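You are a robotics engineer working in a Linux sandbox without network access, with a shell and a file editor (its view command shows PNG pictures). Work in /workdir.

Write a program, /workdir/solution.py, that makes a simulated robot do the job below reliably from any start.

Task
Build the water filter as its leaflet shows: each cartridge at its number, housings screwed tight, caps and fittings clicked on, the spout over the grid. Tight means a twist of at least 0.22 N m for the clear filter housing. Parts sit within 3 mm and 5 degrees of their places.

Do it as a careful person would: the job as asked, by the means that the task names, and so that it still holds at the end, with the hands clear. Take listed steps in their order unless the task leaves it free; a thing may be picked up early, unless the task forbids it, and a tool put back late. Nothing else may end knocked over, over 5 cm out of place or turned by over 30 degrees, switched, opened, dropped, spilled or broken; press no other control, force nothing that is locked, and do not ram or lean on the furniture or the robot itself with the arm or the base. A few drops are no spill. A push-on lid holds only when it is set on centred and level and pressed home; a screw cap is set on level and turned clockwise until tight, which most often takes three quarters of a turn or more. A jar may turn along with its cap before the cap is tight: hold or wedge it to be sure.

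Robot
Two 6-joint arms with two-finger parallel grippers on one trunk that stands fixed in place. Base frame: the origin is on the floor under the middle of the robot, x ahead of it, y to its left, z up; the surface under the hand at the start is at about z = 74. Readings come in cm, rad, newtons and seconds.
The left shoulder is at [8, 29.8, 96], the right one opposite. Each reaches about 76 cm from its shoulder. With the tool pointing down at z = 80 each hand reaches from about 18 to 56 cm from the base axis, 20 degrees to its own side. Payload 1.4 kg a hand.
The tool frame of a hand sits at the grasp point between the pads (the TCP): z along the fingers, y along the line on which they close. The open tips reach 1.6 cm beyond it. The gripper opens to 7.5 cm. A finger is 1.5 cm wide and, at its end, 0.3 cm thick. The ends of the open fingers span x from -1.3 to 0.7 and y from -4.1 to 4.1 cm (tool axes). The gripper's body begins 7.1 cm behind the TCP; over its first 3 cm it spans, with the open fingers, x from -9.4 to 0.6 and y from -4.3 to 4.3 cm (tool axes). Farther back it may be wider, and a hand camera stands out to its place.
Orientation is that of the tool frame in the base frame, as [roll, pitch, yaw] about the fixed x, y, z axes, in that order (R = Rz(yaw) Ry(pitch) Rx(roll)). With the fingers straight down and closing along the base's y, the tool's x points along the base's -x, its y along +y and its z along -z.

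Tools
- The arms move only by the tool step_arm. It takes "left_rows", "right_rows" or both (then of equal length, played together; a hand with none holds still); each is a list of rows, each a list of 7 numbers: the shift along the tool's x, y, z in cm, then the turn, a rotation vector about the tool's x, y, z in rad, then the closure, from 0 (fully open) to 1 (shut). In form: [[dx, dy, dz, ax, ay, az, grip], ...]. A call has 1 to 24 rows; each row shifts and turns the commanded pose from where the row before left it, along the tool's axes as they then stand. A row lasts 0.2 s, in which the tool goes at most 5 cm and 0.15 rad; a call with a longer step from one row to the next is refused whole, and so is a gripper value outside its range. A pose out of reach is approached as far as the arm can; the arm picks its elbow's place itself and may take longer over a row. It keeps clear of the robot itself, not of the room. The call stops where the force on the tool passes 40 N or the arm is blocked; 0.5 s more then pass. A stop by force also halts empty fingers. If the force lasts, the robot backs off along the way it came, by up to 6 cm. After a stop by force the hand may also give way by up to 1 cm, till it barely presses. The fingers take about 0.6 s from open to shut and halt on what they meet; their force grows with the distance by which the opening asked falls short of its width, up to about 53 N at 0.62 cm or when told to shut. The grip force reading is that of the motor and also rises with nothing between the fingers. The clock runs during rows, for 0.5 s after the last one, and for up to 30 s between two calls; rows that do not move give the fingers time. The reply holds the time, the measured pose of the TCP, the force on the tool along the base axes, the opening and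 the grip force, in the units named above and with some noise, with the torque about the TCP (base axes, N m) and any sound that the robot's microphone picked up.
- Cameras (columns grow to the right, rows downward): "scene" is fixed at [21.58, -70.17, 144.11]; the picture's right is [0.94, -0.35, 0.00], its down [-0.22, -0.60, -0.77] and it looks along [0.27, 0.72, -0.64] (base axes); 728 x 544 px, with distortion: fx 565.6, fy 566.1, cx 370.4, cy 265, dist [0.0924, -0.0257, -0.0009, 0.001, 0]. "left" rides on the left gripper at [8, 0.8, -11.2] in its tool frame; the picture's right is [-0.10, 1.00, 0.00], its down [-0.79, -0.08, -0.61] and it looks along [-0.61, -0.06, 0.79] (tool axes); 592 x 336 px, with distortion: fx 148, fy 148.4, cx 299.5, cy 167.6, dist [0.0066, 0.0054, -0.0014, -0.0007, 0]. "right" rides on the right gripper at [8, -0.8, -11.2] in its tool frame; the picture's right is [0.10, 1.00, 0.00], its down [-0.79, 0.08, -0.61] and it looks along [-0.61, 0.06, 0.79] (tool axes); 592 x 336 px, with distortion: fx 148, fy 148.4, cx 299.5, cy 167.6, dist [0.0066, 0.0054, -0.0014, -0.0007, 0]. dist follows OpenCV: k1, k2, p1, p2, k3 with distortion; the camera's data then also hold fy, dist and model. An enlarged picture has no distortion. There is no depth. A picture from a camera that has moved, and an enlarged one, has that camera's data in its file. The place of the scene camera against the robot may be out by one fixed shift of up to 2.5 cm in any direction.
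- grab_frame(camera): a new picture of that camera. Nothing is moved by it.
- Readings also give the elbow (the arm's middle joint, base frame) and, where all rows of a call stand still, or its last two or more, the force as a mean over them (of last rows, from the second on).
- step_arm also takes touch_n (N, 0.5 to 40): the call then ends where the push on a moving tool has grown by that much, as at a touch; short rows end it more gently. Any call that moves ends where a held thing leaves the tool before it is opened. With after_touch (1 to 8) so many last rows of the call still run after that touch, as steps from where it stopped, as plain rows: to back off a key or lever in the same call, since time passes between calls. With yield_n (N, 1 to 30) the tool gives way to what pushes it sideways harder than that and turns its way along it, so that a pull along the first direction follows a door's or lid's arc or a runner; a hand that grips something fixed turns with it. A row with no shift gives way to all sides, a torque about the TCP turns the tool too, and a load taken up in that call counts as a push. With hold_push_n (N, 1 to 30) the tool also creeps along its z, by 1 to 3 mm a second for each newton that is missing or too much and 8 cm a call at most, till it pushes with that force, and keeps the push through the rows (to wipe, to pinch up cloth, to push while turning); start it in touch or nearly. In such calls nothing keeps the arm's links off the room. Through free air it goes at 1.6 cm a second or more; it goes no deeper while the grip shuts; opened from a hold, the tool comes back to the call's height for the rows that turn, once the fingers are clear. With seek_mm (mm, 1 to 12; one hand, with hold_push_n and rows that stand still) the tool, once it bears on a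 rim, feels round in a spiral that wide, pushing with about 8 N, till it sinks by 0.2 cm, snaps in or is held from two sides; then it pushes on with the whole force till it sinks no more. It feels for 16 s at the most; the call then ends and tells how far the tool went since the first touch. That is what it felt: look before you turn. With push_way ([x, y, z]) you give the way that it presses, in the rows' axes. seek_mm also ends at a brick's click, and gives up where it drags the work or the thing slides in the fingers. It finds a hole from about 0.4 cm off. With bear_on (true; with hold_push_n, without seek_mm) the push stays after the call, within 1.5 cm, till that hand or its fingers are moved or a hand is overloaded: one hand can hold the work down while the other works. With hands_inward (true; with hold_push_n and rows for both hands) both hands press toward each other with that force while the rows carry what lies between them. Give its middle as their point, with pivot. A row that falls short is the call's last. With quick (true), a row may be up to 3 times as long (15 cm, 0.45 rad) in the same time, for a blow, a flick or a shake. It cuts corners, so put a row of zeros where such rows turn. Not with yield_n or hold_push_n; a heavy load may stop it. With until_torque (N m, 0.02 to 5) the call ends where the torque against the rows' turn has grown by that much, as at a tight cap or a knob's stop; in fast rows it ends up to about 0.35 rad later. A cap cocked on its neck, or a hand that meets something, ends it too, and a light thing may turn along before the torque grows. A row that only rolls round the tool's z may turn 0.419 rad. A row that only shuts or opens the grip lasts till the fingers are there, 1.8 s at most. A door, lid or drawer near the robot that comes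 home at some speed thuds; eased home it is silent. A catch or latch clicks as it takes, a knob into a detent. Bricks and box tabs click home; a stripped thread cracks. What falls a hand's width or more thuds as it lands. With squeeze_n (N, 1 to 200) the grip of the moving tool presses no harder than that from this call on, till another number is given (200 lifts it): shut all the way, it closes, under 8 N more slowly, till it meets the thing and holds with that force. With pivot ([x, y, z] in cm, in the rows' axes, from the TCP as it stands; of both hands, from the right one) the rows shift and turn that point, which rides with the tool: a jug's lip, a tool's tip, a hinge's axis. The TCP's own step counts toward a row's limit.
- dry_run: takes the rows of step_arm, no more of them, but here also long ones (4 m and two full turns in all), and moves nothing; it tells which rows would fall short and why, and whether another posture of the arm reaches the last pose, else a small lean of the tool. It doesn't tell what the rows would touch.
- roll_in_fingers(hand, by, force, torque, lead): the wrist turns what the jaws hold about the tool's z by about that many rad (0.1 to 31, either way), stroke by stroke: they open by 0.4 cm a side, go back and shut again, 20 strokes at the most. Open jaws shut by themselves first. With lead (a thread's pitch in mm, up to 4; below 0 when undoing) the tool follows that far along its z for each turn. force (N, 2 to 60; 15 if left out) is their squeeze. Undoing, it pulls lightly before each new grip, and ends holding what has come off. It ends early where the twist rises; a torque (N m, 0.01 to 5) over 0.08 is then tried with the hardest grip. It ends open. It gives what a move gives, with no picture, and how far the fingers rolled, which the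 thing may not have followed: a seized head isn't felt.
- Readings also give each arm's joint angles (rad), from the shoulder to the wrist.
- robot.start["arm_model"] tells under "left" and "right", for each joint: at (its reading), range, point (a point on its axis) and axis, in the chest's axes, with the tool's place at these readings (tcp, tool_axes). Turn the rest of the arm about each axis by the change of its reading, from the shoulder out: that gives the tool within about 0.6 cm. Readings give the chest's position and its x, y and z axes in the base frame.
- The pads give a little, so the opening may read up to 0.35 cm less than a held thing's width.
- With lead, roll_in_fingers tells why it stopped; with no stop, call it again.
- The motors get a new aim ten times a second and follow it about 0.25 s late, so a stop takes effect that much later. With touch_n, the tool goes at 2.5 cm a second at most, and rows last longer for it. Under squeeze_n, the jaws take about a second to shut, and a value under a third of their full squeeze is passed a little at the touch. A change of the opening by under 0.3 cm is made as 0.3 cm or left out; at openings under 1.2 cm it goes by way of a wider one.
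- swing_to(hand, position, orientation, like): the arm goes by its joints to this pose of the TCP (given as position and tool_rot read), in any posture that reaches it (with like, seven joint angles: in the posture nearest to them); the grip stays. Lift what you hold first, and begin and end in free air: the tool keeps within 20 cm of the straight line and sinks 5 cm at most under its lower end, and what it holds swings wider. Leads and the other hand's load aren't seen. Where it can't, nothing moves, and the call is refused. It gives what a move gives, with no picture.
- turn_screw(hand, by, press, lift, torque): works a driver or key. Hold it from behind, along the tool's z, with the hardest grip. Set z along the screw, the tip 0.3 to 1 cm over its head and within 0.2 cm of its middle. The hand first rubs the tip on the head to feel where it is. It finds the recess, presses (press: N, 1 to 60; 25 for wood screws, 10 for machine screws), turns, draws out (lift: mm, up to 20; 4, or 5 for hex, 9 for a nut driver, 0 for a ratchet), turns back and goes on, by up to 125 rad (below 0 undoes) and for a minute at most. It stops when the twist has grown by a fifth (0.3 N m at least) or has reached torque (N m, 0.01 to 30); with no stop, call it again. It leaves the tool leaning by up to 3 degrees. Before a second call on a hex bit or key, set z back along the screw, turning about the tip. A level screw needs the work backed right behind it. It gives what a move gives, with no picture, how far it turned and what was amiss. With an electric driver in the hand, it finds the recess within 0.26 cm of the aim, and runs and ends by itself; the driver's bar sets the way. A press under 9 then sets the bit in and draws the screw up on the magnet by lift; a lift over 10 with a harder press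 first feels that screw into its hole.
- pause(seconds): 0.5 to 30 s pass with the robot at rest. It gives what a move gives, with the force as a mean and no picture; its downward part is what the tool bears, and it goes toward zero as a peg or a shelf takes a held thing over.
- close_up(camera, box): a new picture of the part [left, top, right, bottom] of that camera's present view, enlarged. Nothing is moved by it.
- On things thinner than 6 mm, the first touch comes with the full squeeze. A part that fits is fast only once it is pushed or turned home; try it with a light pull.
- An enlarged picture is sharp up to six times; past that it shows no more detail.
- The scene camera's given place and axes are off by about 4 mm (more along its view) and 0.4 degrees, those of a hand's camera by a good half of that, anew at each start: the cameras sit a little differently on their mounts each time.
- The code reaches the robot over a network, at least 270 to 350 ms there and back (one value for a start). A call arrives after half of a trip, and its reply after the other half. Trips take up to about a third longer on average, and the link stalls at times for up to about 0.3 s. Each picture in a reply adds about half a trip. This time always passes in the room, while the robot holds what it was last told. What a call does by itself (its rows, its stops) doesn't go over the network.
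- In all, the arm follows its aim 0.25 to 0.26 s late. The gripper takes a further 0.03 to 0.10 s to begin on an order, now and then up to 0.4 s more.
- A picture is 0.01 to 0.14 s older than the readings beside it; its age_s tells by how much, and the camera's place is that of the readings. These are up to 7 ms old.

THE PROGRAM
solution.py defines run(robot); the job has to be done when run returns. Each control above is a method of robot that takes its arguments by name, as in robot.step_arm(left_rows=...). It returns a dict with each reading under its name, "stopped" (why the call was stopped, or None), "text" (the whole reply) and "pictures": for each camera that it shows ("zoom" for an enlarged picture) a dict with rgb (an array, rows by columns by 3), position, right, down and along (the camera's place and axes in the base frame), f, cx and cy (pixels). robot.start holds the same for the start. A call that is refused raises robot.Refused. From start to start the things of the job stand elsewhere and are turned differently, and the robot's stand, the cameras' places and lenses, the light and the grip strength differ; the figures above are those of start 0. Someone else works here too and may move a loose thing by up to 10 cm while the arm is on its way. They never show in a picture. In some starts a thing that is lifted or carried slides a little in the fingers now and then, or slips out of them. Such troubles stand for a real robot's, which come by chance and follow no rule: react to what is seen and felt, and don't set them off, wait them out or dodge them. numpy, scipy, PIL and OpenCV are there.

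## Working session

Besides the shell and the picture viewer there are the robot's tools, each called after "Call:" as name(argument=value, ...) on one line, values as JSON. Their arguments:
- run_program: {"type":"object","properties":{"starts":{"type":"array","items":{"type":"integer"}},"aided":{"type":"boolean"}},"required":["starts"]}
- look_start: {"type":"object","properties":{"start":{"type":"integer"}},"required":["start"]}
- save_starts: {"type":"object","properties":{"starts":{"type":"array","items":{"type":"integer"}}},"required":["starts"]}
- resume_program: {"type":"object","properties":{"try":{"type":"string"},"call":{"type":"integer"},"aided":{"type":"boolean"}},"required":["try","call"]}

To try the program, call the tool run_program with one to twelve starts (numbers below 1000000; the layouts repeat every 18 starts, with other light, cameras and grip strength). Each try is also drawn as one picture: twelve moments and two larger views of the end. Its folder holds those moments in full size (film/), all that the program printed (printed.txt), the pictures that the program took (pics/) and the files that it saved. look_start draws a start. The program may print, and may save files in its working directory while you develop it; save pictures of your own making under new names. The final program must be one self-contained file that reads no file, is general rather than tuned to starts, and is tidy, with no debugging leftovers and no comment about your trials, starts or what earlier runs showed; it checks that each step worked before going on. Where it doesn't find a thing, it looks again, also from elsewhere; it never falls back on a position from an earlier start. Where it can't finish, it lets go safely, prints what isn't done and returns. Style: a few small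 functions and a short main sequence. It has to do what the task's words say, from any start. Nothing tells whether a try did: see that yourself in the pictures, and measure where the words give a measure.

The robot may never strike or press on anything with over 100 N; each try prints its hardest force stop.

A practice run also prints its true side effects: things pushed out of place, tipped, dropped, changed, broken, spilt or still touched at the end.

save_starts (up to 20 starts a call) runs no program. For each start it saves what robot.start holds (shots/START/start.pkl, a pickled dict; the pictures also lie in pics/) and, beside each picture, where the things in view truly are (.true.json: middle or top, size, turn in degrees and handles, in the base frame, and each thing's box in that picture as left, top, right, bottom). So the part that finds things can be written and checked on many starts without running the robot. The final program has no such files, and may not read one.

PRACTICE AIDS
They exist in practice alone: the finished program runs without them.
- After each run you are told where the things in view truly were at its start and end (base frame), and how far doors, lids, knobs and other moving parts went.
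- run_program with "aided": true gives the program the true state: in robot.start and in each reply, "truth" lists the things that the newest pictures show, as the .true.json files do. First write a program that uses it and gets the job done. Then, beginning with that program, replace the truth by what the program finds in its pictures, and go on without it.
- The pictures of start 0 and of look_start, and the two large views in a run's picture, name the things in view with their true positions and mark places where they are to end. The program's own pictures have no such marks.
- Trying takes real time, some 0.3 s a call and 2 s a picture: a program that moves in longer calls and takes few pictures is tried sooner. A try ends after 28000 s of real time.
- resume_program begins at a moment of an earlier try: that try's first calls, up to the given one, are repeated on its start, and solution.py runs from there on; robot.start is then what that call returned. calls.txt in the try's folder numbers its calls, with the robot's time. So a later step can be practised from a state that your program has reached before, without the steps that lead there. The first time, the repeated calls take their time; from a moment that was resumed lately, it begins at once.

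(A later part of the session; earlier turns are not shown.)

```bash
cd /workdir; cat src/a_geometry.py src/b_shapes.py src/c_parts.py
```

```text
"""Builds the water filter of the leaflet with two arms. Lengths are in cm, poses are 4 x 4 matrices."""
from copy import copy
from functools import cached_property

import cv2
import numpy as np
from numpy.linalg import inv, norm
from scipy import ndimage
from scipy.optimize import least_squares
from scipy.spatial import ConvexHull
from scipy.spatial.transform import Rotation

cv2.setNumThreads(1)
RANDOM = np.random.default_rng(0)
PI = np.pi
UP = np.array([0., 0., 1.])
TABLE = 74.0


class Setback(Exception):
    """A step did not work; it may be tried again."""


# ---------------------------------------------------------------- poses

def pose(shift=(0, 0, 0), turn=(0, 0, 0)):
    """The pose, or array of poses, with this shift and rotation vector."""
    shift, turn = np.broadcast_arrays(np.asarray(shift, float), np.asarray(turn, float))
    out = np.zeros(shift.shape[:-1] + (4, 4))
    out[..., :3, :3] = Rotation.from_rotvec(turn.reshape(-1, 3).copy()).as_matrix().reshape(shift.shape + (3,))
    out[..., :3, 3] = shift
    out[..., 3, 3] = 1
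    return out


def spin(axis, angle):
    return pose(turn=np.multiply.outer(angle, np.eye(3)['xyz'.index(axis)]))


def exp(twist):
    return pose(twist[..., :3], twist[..., 3:])


def log(frame):
    turn = Rotation.from_matrix(frame[..., :3, :3].reshape(-1, 3, 3)).as_rotvec()
    return np.concatenate([frame[..., :3, 3], turn.reshape(frame.shape[:-2] + (3,))], -1)


def apply(frame, points):
    return np.asarray(points, float) @ np.swapaxes(frame[..., :3, :3], -1, -2) + frame[..., None, :3, 3]


def unit(vectors):
    return vectors / (norm(vectors, axis=-1, keepdims=True) + 1e-12)


def circle(count):
    return np.arange(count) * 2 * PI / count


def doubt(frame, shift, turn):
    """Columns: the small motions of these sizes along and about the axes of frame, as twists."""
    axes, origin = frame[:3, :3], frame[:3, 3]
    twists = np.block([[axes, np.cross(origin, axes.T).T], [np.zeros((3, 3)), axes]])
    return twists * np.r_[np.broadcast_to(shift, 3), np.broadcast_to(turn, 3)]


def climb(score, frames, spread, rounds=6, brood=60):
    """Improves each frame by ever smaller random motions; gives frames and scores, best first."""
    for level in range(rounds):
        twists = RANDOM.normal(size=(len(frames), brood, spread.shape[-1])) @ np.swapaxes(spread, -1, -2)
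        twists[:, 0] = 0
        trials = frames[:, None] @ exp(twists * .7 ** level)
        scores = score(trials.reshape(-1, 4, 4)).reshape(len(frames), brood)
        frames = trials[np.arange(len(frames)), scores.argmax(1)]
    order = np.argsort(-scores.max(1))
    return frames[order], scores.max(1)[order]


# ---------------------------------------------------------------- kinematics

LOW = np.array([-2.58, -1.536, .30, -1.536, -1.536, -2.059])
HIGH = np.array([2.58, 2.059, 3.054, 1.536, 1.536, 2.059])


def links(side, joints):
    """Frames of the six links and of the tool; side is 1 for the left arm, -1 for the right."""
    q = np.moveaxis(np.asarray(joints, float), -1, 0)
    chain = [((6, 30 * side, 96), 'z', q[0]), ((2, 0, 0), 'y', q[1]), ((0, 0, 26.4), 'y', q[2] - PI / 2),
             ((24.5, 0, 6), 'y', q[3]), ((7.4, 0, 0), 'z', -q[4]), ((0, 0, 0), 'x', q[5]),
             ((16.63, 0, -4.4), 'y', PI / 2)]
    frames = [np.eye(4)]
    for shift, axis, angle in chain:
        frames.append(frames[-1] @ pose(shift, np.multiply.outer(angle, np.eye(3)['xyz'.index(axis)])))
    return frames[1:]


def forward(side, joints):
    return links(side, joints)[-1]


def inverse(side, tool):
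    """The joint angles for these tool poses; out of reach they lie beyond the joints' ranges."""
    x, y, z, place = (tool[..., :3, i] for i in range(4))
    wrist = place - 16.63 * z - 4.4 * x - (6, 30 * side, 96)
    yaw = np.arctan2(wrist[..., 1], wrist[..., 0])
    cos, sin = np.cos(yaw), np.sin(yaw)
    across = [v[..., 1] * cos - v[..., 0] * sin for v in (x, y, z)]
    pitch = np.arctan2(-z[..., 2], z[..., 0] * cos + z[..., 1] * sin)
    out = np.hypot(wrist[..., 0], wrist[..., 1]) - 2 - 7.4 * np.cos(pitch)
    up = wrist[..., 2] + 7.4 * np.sin(pitch)
    upper, fore = 26.4, np.hypot(24.5, 6)
    bend = np.arccos(np.clip((out ** 2 + up ** 2 - upper ** 2 - fore ** 2) / (2 * upper * fore), -1, 1))
    shoulder = np.arctan2(out, up) - np.arctan2(fore * np.sin(bend), upper + fore * np.cos(bend))
    elbow = bend + np.arctan2(6, 24.5)
    return np.stack([yaw, shoulder, elbow, pitch - shoulder - elbow + PI / 2,
                     -np.arcsin(np.clip(across[2], -1, 1)), np.arctan2(across[0], across[1])], -1)


def sag(side, joints):
    """How far the joints give under the arm's weight."""
    frames = links(side, joints)
    masses = [(1, (0, 0, 13), 1.2), (2, (12, 0, 4), .9), (3, (4, 0, 0), .4), (5, (6, 0, 0), 1.)]
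    give = np.zeros(6)
    for joint, axis, softness in ((1, (0, 1, 0), .0007), (2, (0, 1, 0), .0031), (3, (0, 1, 0), .0052),
                                  (4, (0, 0, -1), .017)):
        moment = sum(mass * (apply(frames[link], [at])[0] - frames[joint][:3, 3])
                     for link, at, mass in masses if link >= joint)
        give[joint] = softness * np.cross(moment, -.098 * UP) @ frames[joint][:3, :3] @ axis
    return give
# ---------------------------------------------------------------- shapes

def hull(points):
    """The face planes of a convex hull, and samples of its edges: point, direction and both normals."""
    body = ConvexHull(points)
    planes, samples = body.equations, []
    for face, neighbours in enumerate(body.neighbors):
        for corner, other in enumerate(neighbours):
            if face < other and planes[face, :3] @ planes[other, :3] < 1 - 1e-6:
                a, b = points[np.delete(body.simplices[face], corner)]
                count = max(1, round(norm(b - a) / .25))
                samples += [(a + (b - a) * t, unit(b - a), planes[face, :3], planes[other, :3])
                            for t in (np.arange(count) + .5) / count]
    return np.unique(planes.round(5), axis=0), np.array(samples)


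class Solid:
    """A convex piece of a shape, maybe with a convex hollow. With along, only edges that run that way show."""

    def __init__(self, colour, points, hollow=None, along=None):
        self.colour, self.points = colour, points
        self.planes, self.edges = hull(points)
        self.hollow = np.array([[0, 0, 1, 1e3]])
        if hollow is not None:
            walls, rims = hull(hollow)
            self.hollow = walls[norm(walls[:, None] - self.planes, axis=2).min(1) > 1e-3]
            rims = rims[(rims[:, 2] * rims[:, 3]).sum(1) < .85]
            rims[:, 3] = -rims[:, 2]
            self.edges = np.vstack([self.edges, rims])
        if along is not None:
            self.edges = self.edges[abs(self.edges[:, 1] @ unit(np.asarray(along))) > .3]

    def holds(self, points, margin):
        depth = [(points @ planes[:, :3].T + planes[:, 3]).max(-1) for planes in (self.planes, self.hollow)]
        return (depth[0] < margin) & (depth[1] > -margin)


def lathe(*profile, at=(0, 0, 0), sides=36):
    """Points of the body of revolution with this profile of (radius, height)."""
    return np.array([(r * np.cos(a), r * np.sin(a), z) for r, z in profile for a in circle(sides)]) + at


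def block(length, width, bottom, top, at=(0, 0, 0)):
    return np.array([(i * length / 2, j * width / 2, z) for i in (-1, 1) for j in (-1, 1) for z in (bottom, top)]) + at


def bent_tube(colour, centre, bend, radius, angles):
    """Solids of a tube that runs round the z axis of the frame centre."""
    section = apply(pose((bend, 0, 0), (PI / 2, 0, 0)), lathe((radius, 0), sides=12))
    cuts = apply(centre @ spin('z', angles), section)
    solids = [Solid(colour, np.vstack(pair)) for pair in zip(cuts, cuts[1:])]
    for solid, a, b in zip(solids, cuts, cuts[1:]):
        solid.edges = solid.edges[abs(solid.edges[:, 1] @ unit(b.mean(0) - a.mean(0))) > .9]
    return solids


class Shape:
    """A rigid body made of solids: what it hides, its outline from a viewpoint and how far points are from it."""

    def __init__(self, *solids):
        self.solids = solids
        self.edges = np.vstack([solid.edges for solid in solids])
        self.points = np.vstack([solid.points for solid in solids])
        self.low, self.high = self.points.min(0), self.points.max(0)
        self.middle = (self.low + self.high) / 2
        self.radius = norm(self.points - self.middle, axis=1).max()
        groups = [planes for s in solids if s.colour != 'clear' for planes in (s.planes, s.hollow)]
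        self.planes = np.vstack(groups).astype(np.float32)
        self.firsts = np.cumsum([0] + [len(planes) for planes in groups[:-1]])

    def hides(self, points, eye, margin):
        rays = eye - points
        reach = np.clip(((self.middle - points) * rays).sum(1) / (rays ** 2).sum(1), 0, 1)
        hidden = norm(points + reach[:, None] * rays - self.middle, axis=1) < self.radius + max(margin, 0)
        if hidden.any():
            grown = np.repeat(np.resize([margin, -margin], len(self.firsts)), np.diff([*self.firsts, len(self.planes)]))
            slope = self.planes[:, :3] @ rays[hidden].T.astype(np.float32) + np.float32(1e-9)
            cross = ((grown - self.planes[:, 3])[:, None] - self.planes[:, :3] @ points[hidden].T).astype(np.float32)
            cross /= np.where(slope == 0, 1, slope)
            enter = np.maximum(np.maximum.reduceat(np.where(slope < 0, cross, 0), self.firsts), 0)
            leave = np.minimum(np.minimum.reduceat(np.where(slope > 0, cross, 1), self.firsts), 1)
            through_hollow = (enter[1::2] <= enter[::2]) & (leave[1::2] >= leave[::2])
            hidden[hidden] = ((enter[::2] < leave[::2]) & ~through_hollow).any(0)
        return hidden

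    def outline(self, eye):
        points, ways, one, two = self.edges.transpose(1, 0, 2)
        facing = ((eye - points) * one).sum(1), ((eye - points) * two).sum(1)
        shows = np.flatnonzero((facing[0] * facing[1] < 0) | (((one * two).sum(1) < .6) & (facing[0] > 0)))
        shows = shows[~self.hides(points[shows], eye, -.03)]
        return points[shows], ways[shows]

    @cached_property
    def grid(self):
        """Cell size, and for each cell the number of its solid (0 for none) and the distance to the shape."""
        cell = max(.1, (self.high - self.low).prod() ** (1 / 3) / 90)
        owner = np.zeros(np.rint((self.high - self.low) / cell).astype(int) + 1, np.uint8)
        for number, solid in enumerate(self.solids, 1):
            first, last = (np.rint((f(solid.points, 0) - self.low) / cell).astype(int) for f in (np.min, np.max))
            for layer in range(first[2], last[2] + 1):
                index = np.mgrid[first[0]:last[0] + 1, first[1]:last[1] + 1, layer:layer + 1].reshape(3, -1).T
                owner[tuple(index[solid.holds(self.low + index * cell, cell / 2)].T)] = number
        return cell, owner, (ndimage.distance_transform_edt(owner == 0) * cell).astype(np.float32)

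    def distance(self, points):
        cell, _, distances = self.grid
        inside = np.clip(points, self.low, self.high)
        index = np.rint((inside - self.low) / cell).astype(int)
        return np.hypot(distances[index[..., 0], index[..., 1], index[..., 2]], norm(points - inside, axis=-1))

    @cached_property
    def skin(self):
        """Points spread evenly over the shape's edges."""
        points = self.edges[:, 0]
        chosen, far = [0], norm(points - points[0], axis=1)
        while len(chosen) < 90 and far.max() > .5:
            chosen.append(far.argmax())
            far = np.minimum(far, norm(points - points[chosen[-1]], axis=1))
        return points[chosen]


class Body:
    """A shape at a pose."""

    def __init__(self, shape, frame):
        self.shape, self.frame = shape, frame

    @property
    def middle(self):
        return apply(self.frame, [self.shape.middle])[0]

    def hides(self, points, eye, margin):
        local = apply(inv(self.frame), np.vstack([eye, points]))
        return self.shape.hides(local[1:], local[0], margin)
# ---------------------------------------------------------------- the things of the job

COLOURS = {  # tints and how much they vary
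    'red': [(1.05, -.08, -.5), (.25, .13, .5)], 'orange': [(.7, -.38, -.3), (.15, .12, .4)],
    'blue': [(-.33, .53, -.35), (.2, .16, .5)], 'wood': [(.43, -.19, -.28), (.09, .07, .3)],
    'white': [(.155, .045, .25), (.06, .055, .33)], 'steel': [(.145, .08, .15), (.07, .06, .6)],
    'grey': [(.12, .115, -.35), (.06, .055, .3)], 'black': [(.13, .09, -1.1), (.1, .08, .45)]}
BASE_HEIGHT = 3.3
NECKS = [(4.2, 8.8, 0), (4.2, 0, 0), (4.2, -8.8, 0)]
SPOUT_STUB, KNOB_STUB, ELBOW_STUB = (-4.4, 10.2, 0), (-4.4, -5.2, 0), (-4.4, -10.4, 0)
DISH_FRAME = (-4.4, 3, 0)
FINGER_SECTIONS = np.array([(1.45, -.52, .25), (.25, -1.35, .49), (-1.35, -2.87, .83), (-3.15, -4.94, 1.56),
                            (-5.2, -8.97, 2.42), (-6.6, -9.1, 2.3)])  # height, back edge and thickness


def base_shape():
    corner = lathe((.47, -BASE_HEIGHT), (.47, -.47), (.41, -.24), (.24, -.06), (0, 0), sides=12)
    solids = [Solid('white', np.vstack([corner + (.1 + x, y, 0) for x in (-8.13, 8.13) for y in (-12.53, 12.53)])),
              Solid('white', block(6.2, 9.2, 0, .38, DISH_FRAME), block(5.7, 8.7, 0, .38, DISH_FRAME))]
    solids[0].edges = solids[0].edges[solids[0].edges[:, 0, 2] > .6 - BASE_HEIGHT]
    for at in NECKS:
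        solids += [Solid('grey', lathe((2.38, 0), (2.38, 1.52), at=at), lathe((2.02, 0), (2.02, 1.52), at=at)),
                   Solid('grey', lathe((.6, 0), (.6, 2.5), (.4, 3), at=at, sides=24))]
    for at in (SPOUT_STUB, KNOB_STUB, ELBOW_STUB):
        solids.append(Solid('grey', lathe((.58, 0), (.58, 1.08), (.44, 1.38), at=at, sides=24)))
    return Shape(*solids)


def finger_solids(side, opening=0.):
    cuts = [[(x, side * (opening / 2 + y), z) for x in (back, .63) for y in (0, thick)]
            for z, back, thick in FINGER_SECTIONS]
    return [Solid('black', np.vstack(pair), along=UP) for pair in zip(cuts, cuts[1:])]


BASE = base_shape()
FINGERS = {side: Shape(*finger_solids(side)) for side in (-1, 1)}
OPEN_JAWS = Shape(*finger_solids(-1, 7.5)[:4], *finger_solids(1, 7.5)[:4])
PALM = Shape(Solid('black', block(9.6, 9.6, -9.6, -5.6, (-4.1, 0, 0))))


class Kind(Shape):
    """A kind of loose thing; its frame is at the middle of its foot, with z up as it is built in.

    rests: how it may lie on the table; wobble: how far it may lean from that; fold: the turns about z that leave it
    the same.
    """

    def __init__(self, name, solids, rests=(pose(),), wobble=.01, fold=24):
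        super().__init__(*solids)
        self.name, self.colour, self.rests, self.wobble = name, solids[0].colour, np.array(rests), wobble
        self.twins = spin('z', circle(fold))

    @cached_property
    def probes(self):
        """Points in the solids of the thing's own colour, and points a little outside its shape."""
        points = RANDOM.uniform(self.low - 1.3, self.high + 1.3, (6000, 3))
        inside = np.any([solid.holds(points, .02) for solid in self.solids if solid.colour == self.colour], 0)
        return points[inside][:60], points[abs(self.distance(points) - 1) < .3][:60]

    def likeness(self, tints):
        middle, spread = np.float32(COLOURS[self.colour])
        return np.exp(-(((tints - middle) / spread) ** 2).sum(-1) / 2)

    def resembles(self, colour):
        return colour in COLOURS and self.likeness(COLOURS[colour][0]) > .1

    def apart(self, one, others):
        """How far poses of the thing are from one pose."""
        marks = [(0, 0, 0), (0, 0, self.high[2] + self.high[0]), (0, self.low[1] * (len(self.twins) < 3), 0)]
        return norm(apply(one @ self.twins[:2], marks) - apply(others, marks)[..., None, :, :], axis=-1).max(-1).min(-1)


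def lying(height, middle, roll=0., slope=0.):
    """The pose of a thing on its side, with this point of its axis at this height."""
    return pose((0, 0, height)) @ spin('y', PI / 2 + slope) @ pose((0, 0, -middle), (0, 0, roll))


def cartridge(colour):
    return Kind(f'{colour} cartridge', [Solid(colour, lathe((1.9, 0), (1.9, 9.4))),
                                        Solid('grey', lathe((.67, 9.4), (.67, 10.08), (.55, 10.3), sides=24))],
                [pose(), lying(1.9, 4.7)])


RING = Kind('ring', [Solid('red', lathe((2.95, 0), (2.95, .47)), lathe((2.49, 0), (2.49, .47)))],
            [pose((0, 0, z)) for z in (0, 1.77, BASE_HEIGHT)], .12)
CARTRIDGES = [cartridge(colour) for colour in ('white', 'black', 'orange')]
CAP = Kind('cap', [Solid('blue', lathe((1.5, 0), (1.5, 1.17), (1.3, 1.38)))], [pose(), lying(1.5, .69)])
KNOB = Kind('knob', [Solid('black', lathe((1.5, 0), (1.5, 2.05), (1.2, 2.4)))], [pose(), lying(1.5, 1.2)])
HOUSING = Kind('housing', [Solid('blue', lathe((2.88, 0), (2.88, 1.73)), lathe((2.47, 0), (2.47, 1.73))),
                           Solid('blue', lathe((2.88, 9.05), (2.88, 10.6)), lathe((2.6, 9.05), (2.6, 10.6))),
                           Solid('clear', lathe((2.8, .1), (2.8, 11), (2.04, 11.6)))], [pose(), lying(2.88, 5.8)])
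DISH = Kind('dish', [Solid('grey', block(5.55, 8.5, 0, 1.58), block(5.11, 8.06, .24, 1.58))], fold=2)
GRID = Kind('grid', [*[Solid('steel', block(.26, 7.7, 0, 2.3, (x, 0, 0))) for x in (-2.22, 2.22)],
                     *[Solid('steel', block(4.7, .7, 2.15, 2.3, (0, 1.167 * y, 0))) for y in range(-3, 4)]], fold=2)
ELBOW = Kind('elbow', [Solid('grey', lathe((1.1, 0), (1.1, 2.66), (.79, 3.05)), lathe((.62, 0), (.62, 1.4))),
                       Solid('grey', apply(pose((0, 0, 2.12), (PI / 2, 0, 0)),
                                           lathe((.67, .8), (.67, 2.04), (.57, 2.34), sides=24)))],
             [pose(), lying(1.1, 1.5, .23), lying(1.1, 1.5, PI - .23)], .04, 1)
SPOUT = Kind('spout', [Solid('steel', lathe((1.63, 0), (1.63, 2.55), (.65, 3.3)), lathe((.62, 0), (.62, 1.4))),
                       Solid('steel', lathe((.48, 3.3), (.48, 9.05), sides=18), along=UP),
                       *bent_tube('steel', pose((0, -3.53, 9.05), (0, PI / 2, 0)), 3.53, .48,
                                  np.linspace(PI / 2, 3 * PI / 2, 9))],
             [pose((0, 0, 1.2)), *[lying(z, 6, roll) for z in (1.3, 2.2) for roll in (0, PI)]], .12, 1)
RING_RACK = Kind('ring rack', [Solid('wood', block(7.7, 23.8, 0, 1)), Solid('wood', block(2, 23.8, 1, 1.77))], fold=2)
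SPOUT_RACK = Kind('spout rack', [Solid('wood', block(6, 11.6, 0, 1.2)),
                                 Solid('wood', lathe((.55, 1.2), (.55, 2.6), at=(0, 2.1, 0), sides=12))], fold=1)
LEAFLET = Kind('leaflet', [Solid('white', apply(spin('y', .41), block(.3, 43, 0, 30)))], fold=1)
LEAFLET.probes = [apply(spin('y', .41), points) for points in (
    [(0, y, z) for y in np.linspace(-21, 21, 15) for z in (.5, 3, 6, 10)],
    [(0, y, z) for y in (-23, 23) for z in range(1, 11)] + [(-1.5, y, -.6) for y in range(-20, 21, 2)])]
```

```bash
cd /workdir; cat src/d_vision.py src/e_arm.py src/f_finding.py
```

```text
# ---------------------------------------------------------------- fitting shapes to pictures

class View:
    """A picture without distortion, the pose of its camera and the bodies that may be in the way."""

    def __init__(self, picture, camera, blockers=()):
        self.rgb, self.camera, self.blockers = picture['rgb'], camera, list(blockers)
        self.focal, self.centre = picture['f'], np.array([picture['cx'], picture['cy']])
        self.size = np.array(self.rgb.shape[1::-1])

    @cached_property
    def smooth(self):
        return cv2.GaussianBlur(np.sqrt(self.rgb + np.float32(15)), (0, 0), .8)

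    @cached_property
    def tints(self):
        """Per pixel: log of red and of blue over green, and log brightness, with the table at (0, 0, 0)."""
        level = np.log(cv2.GaussianBlur(self.rgb.astype(np.float32), (0, 0), .7) + 6)
        tint = np.dstack([level[..., 0] - level[..., 1], level[..., 2] - level[..., 1], level.mean(2)])
        table = np.array([-.16, -.1, 5.05], np.float32)
        for width in (.09, .05, .03):
            near = (norm(tint[..., :2] - table[:2], axis=2) < width) & (tint[..., 2] > 4.3)
            table = np.median(tint[near], axis=0) if near.mean() > .01 else table
        return tint - table

    def colouring(self, kind, known):
        """Two planes: how much each pixel has the kind's colour, and 0 where known bodies hide or resemble it."""
        free = np.zeros(self.rgb.shape[:2], np.uint8)
        free[1:-1, 1:-1] = 1
        for body in [*self.blockers, *known]:
            for solid in body.shape.solids:
                counts = body in self.blockers or np.ptp(solid.points[:, 2]) > 5 or kind.resembles(solid.colour)
                if counts and (apply(inv(self.camera) @ body.frame, solid.points)[:, 2] > .5).all():
                    cv2.fillConvexPoly(free, cv2.convexHull(self.pixels(body.frame, solid.points).astype(np.int32)), 0)
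        free = cv2.erode(free, np.ones((3, 3))).astype(np.float32)
        return np.dstack([kind.likeness(self.tints) * free, free])

    def pixels(self, frames, points):
        seen = apply(inv(self.camera) @ frames, points)
        return seen[..., :2] / np.maximum(seen[..., 2:], .1) * self.focal + self.centre

    def extent(self, shape, frame):
        """How large the shape shows, as far as it is in the picture."""
        at = self.pixels(frame, shape.skin)
        return at.std(0).mean() * ((at > 3) & (at < self.size - 4)).all(1).mean() ** 3

    def among(self, bodies):
        """The same view, with more bodies in the way."""
        view = copy(self)
        view.smooth, view.blockers = self.smooth, [*self.blockers, *bodies]
        return view

    def outline(self, shape, frame):
        """The edge points of the shape that the picture should show, and their normals in the picture."""
        eye = self.camera[:3, 3]
        points, ways = shape.outline(apply(inv(frame), [eye])[0])
        at = self.pixels(frame, points)
        shown = ((at > 3) & (at < self.size - 4)).all(1)
        for body in self.blockers:
            shown[shown] = ~body.hides(apply(frame, points[shown]), eye, .07)
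        ways = unit(self.pixels(frame, points + .01 * ways) - at)
        return points[shown], (ways[:, ::-1] * (1, -1))[shown]

    def grain(self, blur):
        """At each pixel, how strongly edges nearby run one way, as a vector of twice their normal's angle."""
        image = cv2.GaussianBlur(self.smooth, (0, 0), 1)
        gx, gy = (cv2.Sobel(image, -1, *order, scale=1 / 8) for order in ((1, 0), (0, 1)))
        xx, yy, xy = (gx * gx).sum(2), (gy * gy).sum(2), (gx * gy).sum(2)
        return cv2.GaussianBlur(np.dstack([xx - yy, 2 * xy]) / (xx + yy + .06)[..., None], (0, 0), blur)

    def edges_near(self, at, normals, reach):
        """For each pixel the offset along its normal to the likeliest edge within reach, and a weight."""
        steps = np.arange(-reach - 1, reach + 2)
        lines = at[:, None] + normals[:, None] * steps[:, None]
        profile = sum(sample(self.smooth, lines + (normals[:, ::-1] * (side, -side))[:, None]) for side in (-2, 0, 2))
        slope = norm(profile[:, 2:] - profile[:, :-2], axis=2) / 3
        left, mid, right = slope[:, :-2], slope[:, 1:-1], slope[:, 2:]
        peaks = mid * ((mid >= left) & (mid > right))
        best = np.arange(len(at)), (np.sqrt(peaks) * np.exp(-(steps[2:-2] / reach) ** 2)).argmax(1)
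        shift = (left - right)[best] / np.minimum(2 * (left - 2 * mid + right)[best], -1e-6)
        return steps[2:-2][best[1]] + np.clip(shift, -1, 1), np.clip(peaks[best] / .4 - .5, 0, 1)


def sample(image, at):
    at = at.astype(np.float32)
    return cv2.remap(image, at[..., 0], at[..., 1], cv2.INTER_LINEAR, borderMode=cv2.BORDER_REPLICATE)


class Fit:
    """A pose refined on the edges in pictures. support: the share of the outline found; certainty: its information."""

    def __init__(self, views, shape, frame, guess, spread, reaches=(7, 5, 4, 3)):
        self.frame, self.support, self.found = frame, 0, 0
        self.certainty = prior = inv(spread @ spread.T)
        for reach in reaches:
            sights = [(view, *view.outline(shape, self.frame)) for view in views]
            sights = [self.match(*sight, reach) for sight in sights if len(sight[1]) >= 12]
            if not sights:
                return
            weights = np.concatenate([sight[-1] for sight in sights])
            for _ in range(4):
                misses, slopes = map(np.concatenate, zip(*(self.misses(*sight[:-1]) for sight in sights)))
                weighted = slopes.T * weights / (1 + (3 * misses / reach) ** 2) ** 2
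                self.certainty = weighted @ slopes + prior
                pull = weighted @ misses - prior @ log(inv(guess) @ self.frame)
                self.frame = self.frame @ exp(np.linalg.solve(self.certainty, pull))
        self.found = (weights * np.exp(-(misses / 1.5) ** 2)).sum()
        self.support = self.found / len(misses)

    def match(self, view, points, normals, reach):
        at = view.pixels(self.frame, points)
        offsets, weights = view.edges_near(at, normals, reach)
        return view, points, normals, at + normals * offsets[:, None], weights

    def misses(self, view, points, normals, edges):
        """How far each point is from its edge, and how it moves toward it with a twist of the frame."""
        relative = inv(view.camera) @ self.frame
        seen = apply(relative, points)
        pull = np.c_[normals, -(normals * seen[:, :2]).sum(1) / seen[:, 2]] * view.focal / seen[:, 2:]
        pull = pull @ relative[:3, :3]
        return ((edges - view.pixels(self.frame, points)) * normals).sum(1), np.c_[pull, np.cross(points, pull)]


def locate(view, shape, guess, spread):
    """The best fit of the shape near the guess; spread holds the twists by which the guess may be out."""
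    fits = [Fit([view], shape, guess, guess, spread)]
    points, normals = view.outline(shape, guess)
    if len(points) >= 12:
        some = RANDOM.permutation(len(points))[:150]
        points, (nx, ny) = points[some], normals[some].T
        doubled = np.c_[nx * nx - ny * ny, 2 * nx * ny]
        frames = guess @ exp(RANDOM.normal(size=(1500, spread.shape[1])) @ spread.T)
        scatter = view.pixels(frames, points).std(0).mean()
        for blur, keep, size in ((max(2.5, scatter / 7), 10, .4), (2, 6, .15)):
            grain = view.grain(blur)

            def score(trials):
                return (sample(grain, view.pixels(trials, points)) * doubled).sum((1, 2))

            frames, _ = climb(score, frames[np.argsort(-score(frames))[:keep]], spread * size, rounds=4)
        fits += [Fit([view], shape, frame, guess, spread) for frame in frames[:3]]
    return max(fits, key=lambda fit: fit.found * fit.support)
# ---------------------------------------------------------------- an arm and its camera

FULL_OPENING = 7.5
FRICTION = np.array([.001, .003, .003, .009, .009, .009])  # how far each joint trails its command
TABLE_VIEW = [152, 0, 448, 168]  # the part of a hand's picture that the gripper leaves free


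def camera_pose(picture):
    axes = Rotation.from_matrix(np.array([picture[key] for key in ('right', 'down', 'along')]).T)
    return pose(picture['position'], axes.as_rotvec())


class Arm:
    """An arm, commanded in true poses: its readings are corrected by what the calibration finds."""

    def __init__(self, robot, name):
        self.robot, self.name, self.side = robot, name, 1 if name == 'left' else -1
        self.offsets, self.shift = np.zeros(6), np.zeros(3)
        self.read(robot.start)
        self.aim, self.trail, self.closure = self.angles, np.zeros(6), 0.
        self.lens = robot.start['pictures'][name]
        self.mount = self.stated_mount = inv(forward(self.side, self.angles)) @ camera_pose(self.lens)
        self.load = None

    def read(self, reply):
        self.reply = reply
        turn = Rotation.from_euler('xyz', reply[f'{self.name}_tool_rot']).as_rotvec()
        self.note(pose(reply[f'{self.name}_position'], turn))
        self.opening = reply[f'{self.name}_gripper_width']

    def note(self, tool):
        self.angles = inverse(self.side, tool)
        self.bent = self.angles + sag(self.side, self.angles)

    @property
    def joints(self):
        return self.bent + self.offsets

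    @property
    def tool(self):
        return self.place(self.joints)

    def place(self, joints):
        return pose(self.shift) @ forward(self.side, joints)

    def solve(self, tools):
        return inverse(self.side, pose(-self.shift) @ tools)

    def room(self, joints):
        """How far the joints are from the ends of their ranges."""
        return np.minimum(joints - self.offsets - LOW, HIGH - joints + self.offsets).min(-1)

    def over(self, azimuth, radius, height, lean=0., roll=0.):
        """A tool pose given from the shoulder; azimuth and roll count outward, the fingers lean away."""
        swung = pose((6, 30 * self.side, height)) @ spin('z', azimuth * self.side) @ pose((radius, 0, 0))
        return swung @ spin('y', PI - lean) @ spin('z', roll * self.side)

    def overlook(self, x, y):
        """Moves, high above all things, to where the camera has this point of the table in its free view."""
        ahead, outward = x - 6, y * self.side - 30
        far = np.hypot(ahead, outward)
        lean = np.clip((far - 25) / 90, .05, .5)
        radius = np.clip(far + 8.6 + 11 * lean - 37 * np.tan(lean + .27), 20, 52)
        self.follow([self.solve(self.over(np.arctan2(outward, ahead), radius, 102, lean))])

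    def step(self, rows, **options):
        """Plays the rows; gives why they were stopped, or None."""
        rows = [[*map(float, row), self.closure] for row in rows]
        self.read(self.robot.step_arm(**{f'{self.name}_rows': rows}, **options))
        return self.reply['stopped']

    def follow(self, path, speed=1., **options):
        """Moves through these joint angles, easing in and out and making up for the joints' friction."""
        path = np.vstack([self.joints, path])
        fine = np.vstack([path[:1]] + [np.linspace(a, b, 9)[1:] for a, b in zip(path, path[1:])])
        tools = forward(self.side, fine)
        steps = log(inv(tools[:-1]) @ tools[1:])
        way = np.r_[0, np.maximum(norm(steps[:, :3], axis=1) / 4.2, norm(steps[:, 3:], axis=1) / .115).cumsum()]
        count = int(1.45 * way[-1] / speed) + 2
        if count > 24:
            half = np.searchsorted(way, way[-1] / 2).clip(1, len(way) - 2)
            return self.follow(fine[1:half + 1], speed, **options) or self.follow(fine[half + 1:], speed, **options)
        times = np.linspace(0, 1, count + 1)
        eased = way[-1] * (times / 4 + 3 / 8 * (1 - np.cos(PI * times)))
        goals = np.array([np.interp(eased, way, joint) for joint in fine.T]).T
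        goals -= np.outer(times, sag(self.side, fine[-1]) - sag(self.side, fine[0]))
        aims, trail = [np.clip(self.aim, self.angles - FRICTION - .01, self.angles + FRICTION + .01)], self.trail
        for change in np.diff(goals, axis=0):
            before, trail = trail, np.clip(trail + 5 * change, -FRICTION, FRICTION)
            aims.append(aims[-1] + change + trail - before)
        tools = forward(self.side, aims)
        stopped = self.step(log(inv(tools[:-1]) @ tools[1:]), **options)
        self.aim, self.trail = aims[-1], trail
        if stopped:
            self.aim, self.trail = self.angles, np.zeros(6)
        return stopped

    def line(self, tool, speed=.5, **options):
        """Moves the tool straight to a pose."""
        motion = log(inv(self.tool) @ tool)
        path = self.solve(self.tool @ exp(np.outer(np.linspace(0, 1, 6)[1:], motion)))
        if self.room(path).min() < -.02:
            raise Setback('out of reach')
        return self.follow(path, speed, **options)

    def miss(self, tool):
        """How far the tool is from a pose, in cm, counting a turn as the way that it makes at 8 cm."""
        motion = log(inv(self.tool) @ tool)
        return max(norm(motion[:3]), 8 * norm(motion[3:]))

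    def settle(self, tool, within=.1, tries=4):
        for _ in range(tries):
            if self.miss(tool) < within:
                break
            self.line(tool)

    def grip(self, opening, squeeze=200):
        self.closure = float(np.clip(1 - opening / FULL_OPENING, 0, 1))
        self.step(np.zeros((1, 6)), squeeze_n=squeeze)

    @property
    def camera(self):
        return self.tool @ self.mount

    def hand(self):
        """The bodies of the gripper as its camera sees them."""
        fingers = [Body(FINGERS[side], self.tool @ pose((0, side * self.opening / 2, 0))) for side in (-1, 1)]
        return fingers + [Body(PALM, self.tool)]

    def picture(self, box, blockers=()):
        picture = self.robot.close_up(camera=self.name, box=[int(edge) for edge in box])['pictures']['zoom']
        self.note(camera_pose(picture) @ inv(self.stated_mount))
        return View(picture, self.camera, [*self.hand(), *blockers])

    def zoom(self, points, margin, blockers=()):
        """A picture enlarged on these points."""
        wide = View(self.lens, self.camera)
        seen = apply(inv(self.camera), points)
        at = wide.pixels(np.eye(4), points)[seen[:, 2] > 3]
        if not ((at > 0) & (at < wide.size)).all(1).any():
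            raise Setback('out of sight')
        pad = margin * wide.focal / max(np.median(seen[:, 2]), 5)
        low, high = np.maximum(at.min(0) - pad, 0), np.minimum(at.max(0) + pad, wide.size)
        half = wide.size * np.clip(((high - low) / wide.size).max(), 1 / 6, 1) / 2
        middle = np.clip((low + high) / 2, half, wide.size - half)
        return self.picture([*(middle - half), *(middle + half)], blockers)

    def find_fingers(self):
        """Corrects the camera's place on the gripper by where it sees the open fingers."""
        view = self.picture([180, 110, 420, 246])
        view.blockers = self.hand()[2:]
        fit = locate(view, OPEN_JAWS, self.tool, doubt(self.mount, .25, .005))
        return inv(fit.frame) @ self.camera if fit.support > .4 else None
# ---------------------------------------------------------------- finding things

def resting(kind, frame, shift, turn):
    """The twists by which a thing that rests on something may be off this pose."""
    upright = inv(frame) @ pose(apply(frame, [kind.middle])[0])
    return doubt(upright, (shift, shift, .1 + 4 * kind.wobble), (kind.wobble, kind.wobble, turn))


def guesses(kind, colourings, low, high):
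    """Poses in which the kind's colour, as all views see it, fills its shape and fades round it."""
    cell = max(.25, (np.prod(high - low) / 3e5) ** (1 / 3))
    grid = np.stack(np.meshgrid(*(np.arange(a, b, cell) for a, b in zip(low, high)), indexing='ij'), -1)
    total = sum(sample(colouring, view.pixels(np.eye(4), grid.reshape(len(grid), -1, 3)))
                for view, colouring in colourings.items())
    volume = (total[..., 0] / (total[..., 1] + .5)).reshape(grid.shape[:3])

    def score(frames):
        inside, around = (ndimage.map_coordinates(volume, (apply(frames, points) - low).T / cell, order=1)
                          for points in kind.probes)
        return inside.mean(0) - 2 * (around ** 2.5).mean(0)

    stride = max(1, int(kind.radius / 6 / cell))
    heat = ndimage.uniform_filter(volume.max(2), int(1.5 * kind.radius / cell))[::stride, ::stride]
    places = grid[::stride, ::stride, 0].reshape(-1, 3)[np.argsort(-heat, None)[:1200]]
    places[:, 2] = TABLE
    found = []
    for rest in kind.rests:
        turns = [0] if len(kind.twins) > 2 and abs(rest[2, 2]) > .9 else circle(24)
        frames = (pose(places)[:, None] @ spin('z', turns) @ rest).reshape(-1, 4, 4)
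        frames = distinct(kind, frames[np.argsort(-score(frames))[:300]], kind.radius / 3, 14)
        found += zip(*climb(score, frames, np.array([resting(kind, f, cell * stride, .1) for f in frames]), 4, 30))
    return distinct(kind, [frame for frame, _ in sorted(found, key=lambda pair: -pair[1])], .5, 30)


def distinct(kind, frames, gap, count):
    """The first of these poses that are at least gap apart."""
    frames, chosen = np.array(frames), []
    while len(frames) and len(chosen) < count:
        chosen.append(frames[0])
        frames = frames[kind.apart(frames[0], frames) > gap]
    return np.array(chosen)


def overlap(kind, frame, colourings):
    """How much more of its colour there is within the thing's silhouette at this pose than round it, up to 1."""
    body, within, around = Body(kind, frame), np.array([0., 5.]), np.array([0., 5.])
    points = apply(frame, np.random.default_rng(0).uniform(kind.low - 1.2, kind.high + 1.2, (500, 3)))
    for view in best_views(kind, frame, colourings):
        eye = view.camera[:3, 3]
        inside, near = (body.hides(2 * points - eye, eye, margin) for margin in (0, 1))
        values = sample(colourings[view], view.pixels(np.eye(4), points[None]))[0]
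        within += inside @ values + (0, .1 * inside.sum())
        around += (near & ~inside) @ values
    within, around = within[0] / within[1], around[0] / around[1]
    return max(within - around, 0) / (within + .25)


def best_views(kind, frame, views):
    return sorted(views, key=lambda view: -view.extent(kind, frame))[:4]


def find(kind, views, known, middle, reach):
    """The best fit of a thing of this kind within reach of a point of the table, apart from the known bodies."""
    height = min(apply(kind.rests, kind.points)[..., 2].max(), 13)
    colourings = {view: view.colouring(kind, known) for view in views}
    frames = guesses(kind, colourings, np.r_[middle - reach, TABLE - 1], np.r_[middle + reach, TABLE + height + 1.5])
    fits = []
    for frame in sorted(frames, key=lambda frame: -overlap(kind, frame, colourings))[:6]:
        chosen = [view.among(known) for view in best_views(kind, frame, views)]
        fit = Fit(chosen, kind, frame, frame, resting(kind, frame, .5, .15), (7, 5, 4, 3)[2 * (chosen[0].focal < 400):])
        fit.overlap = overlap(kind, fit.frame, colourings)
        fits.append(fit)
    return max(fits, key=lambda fit: fit.support * fit.overlap)
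```

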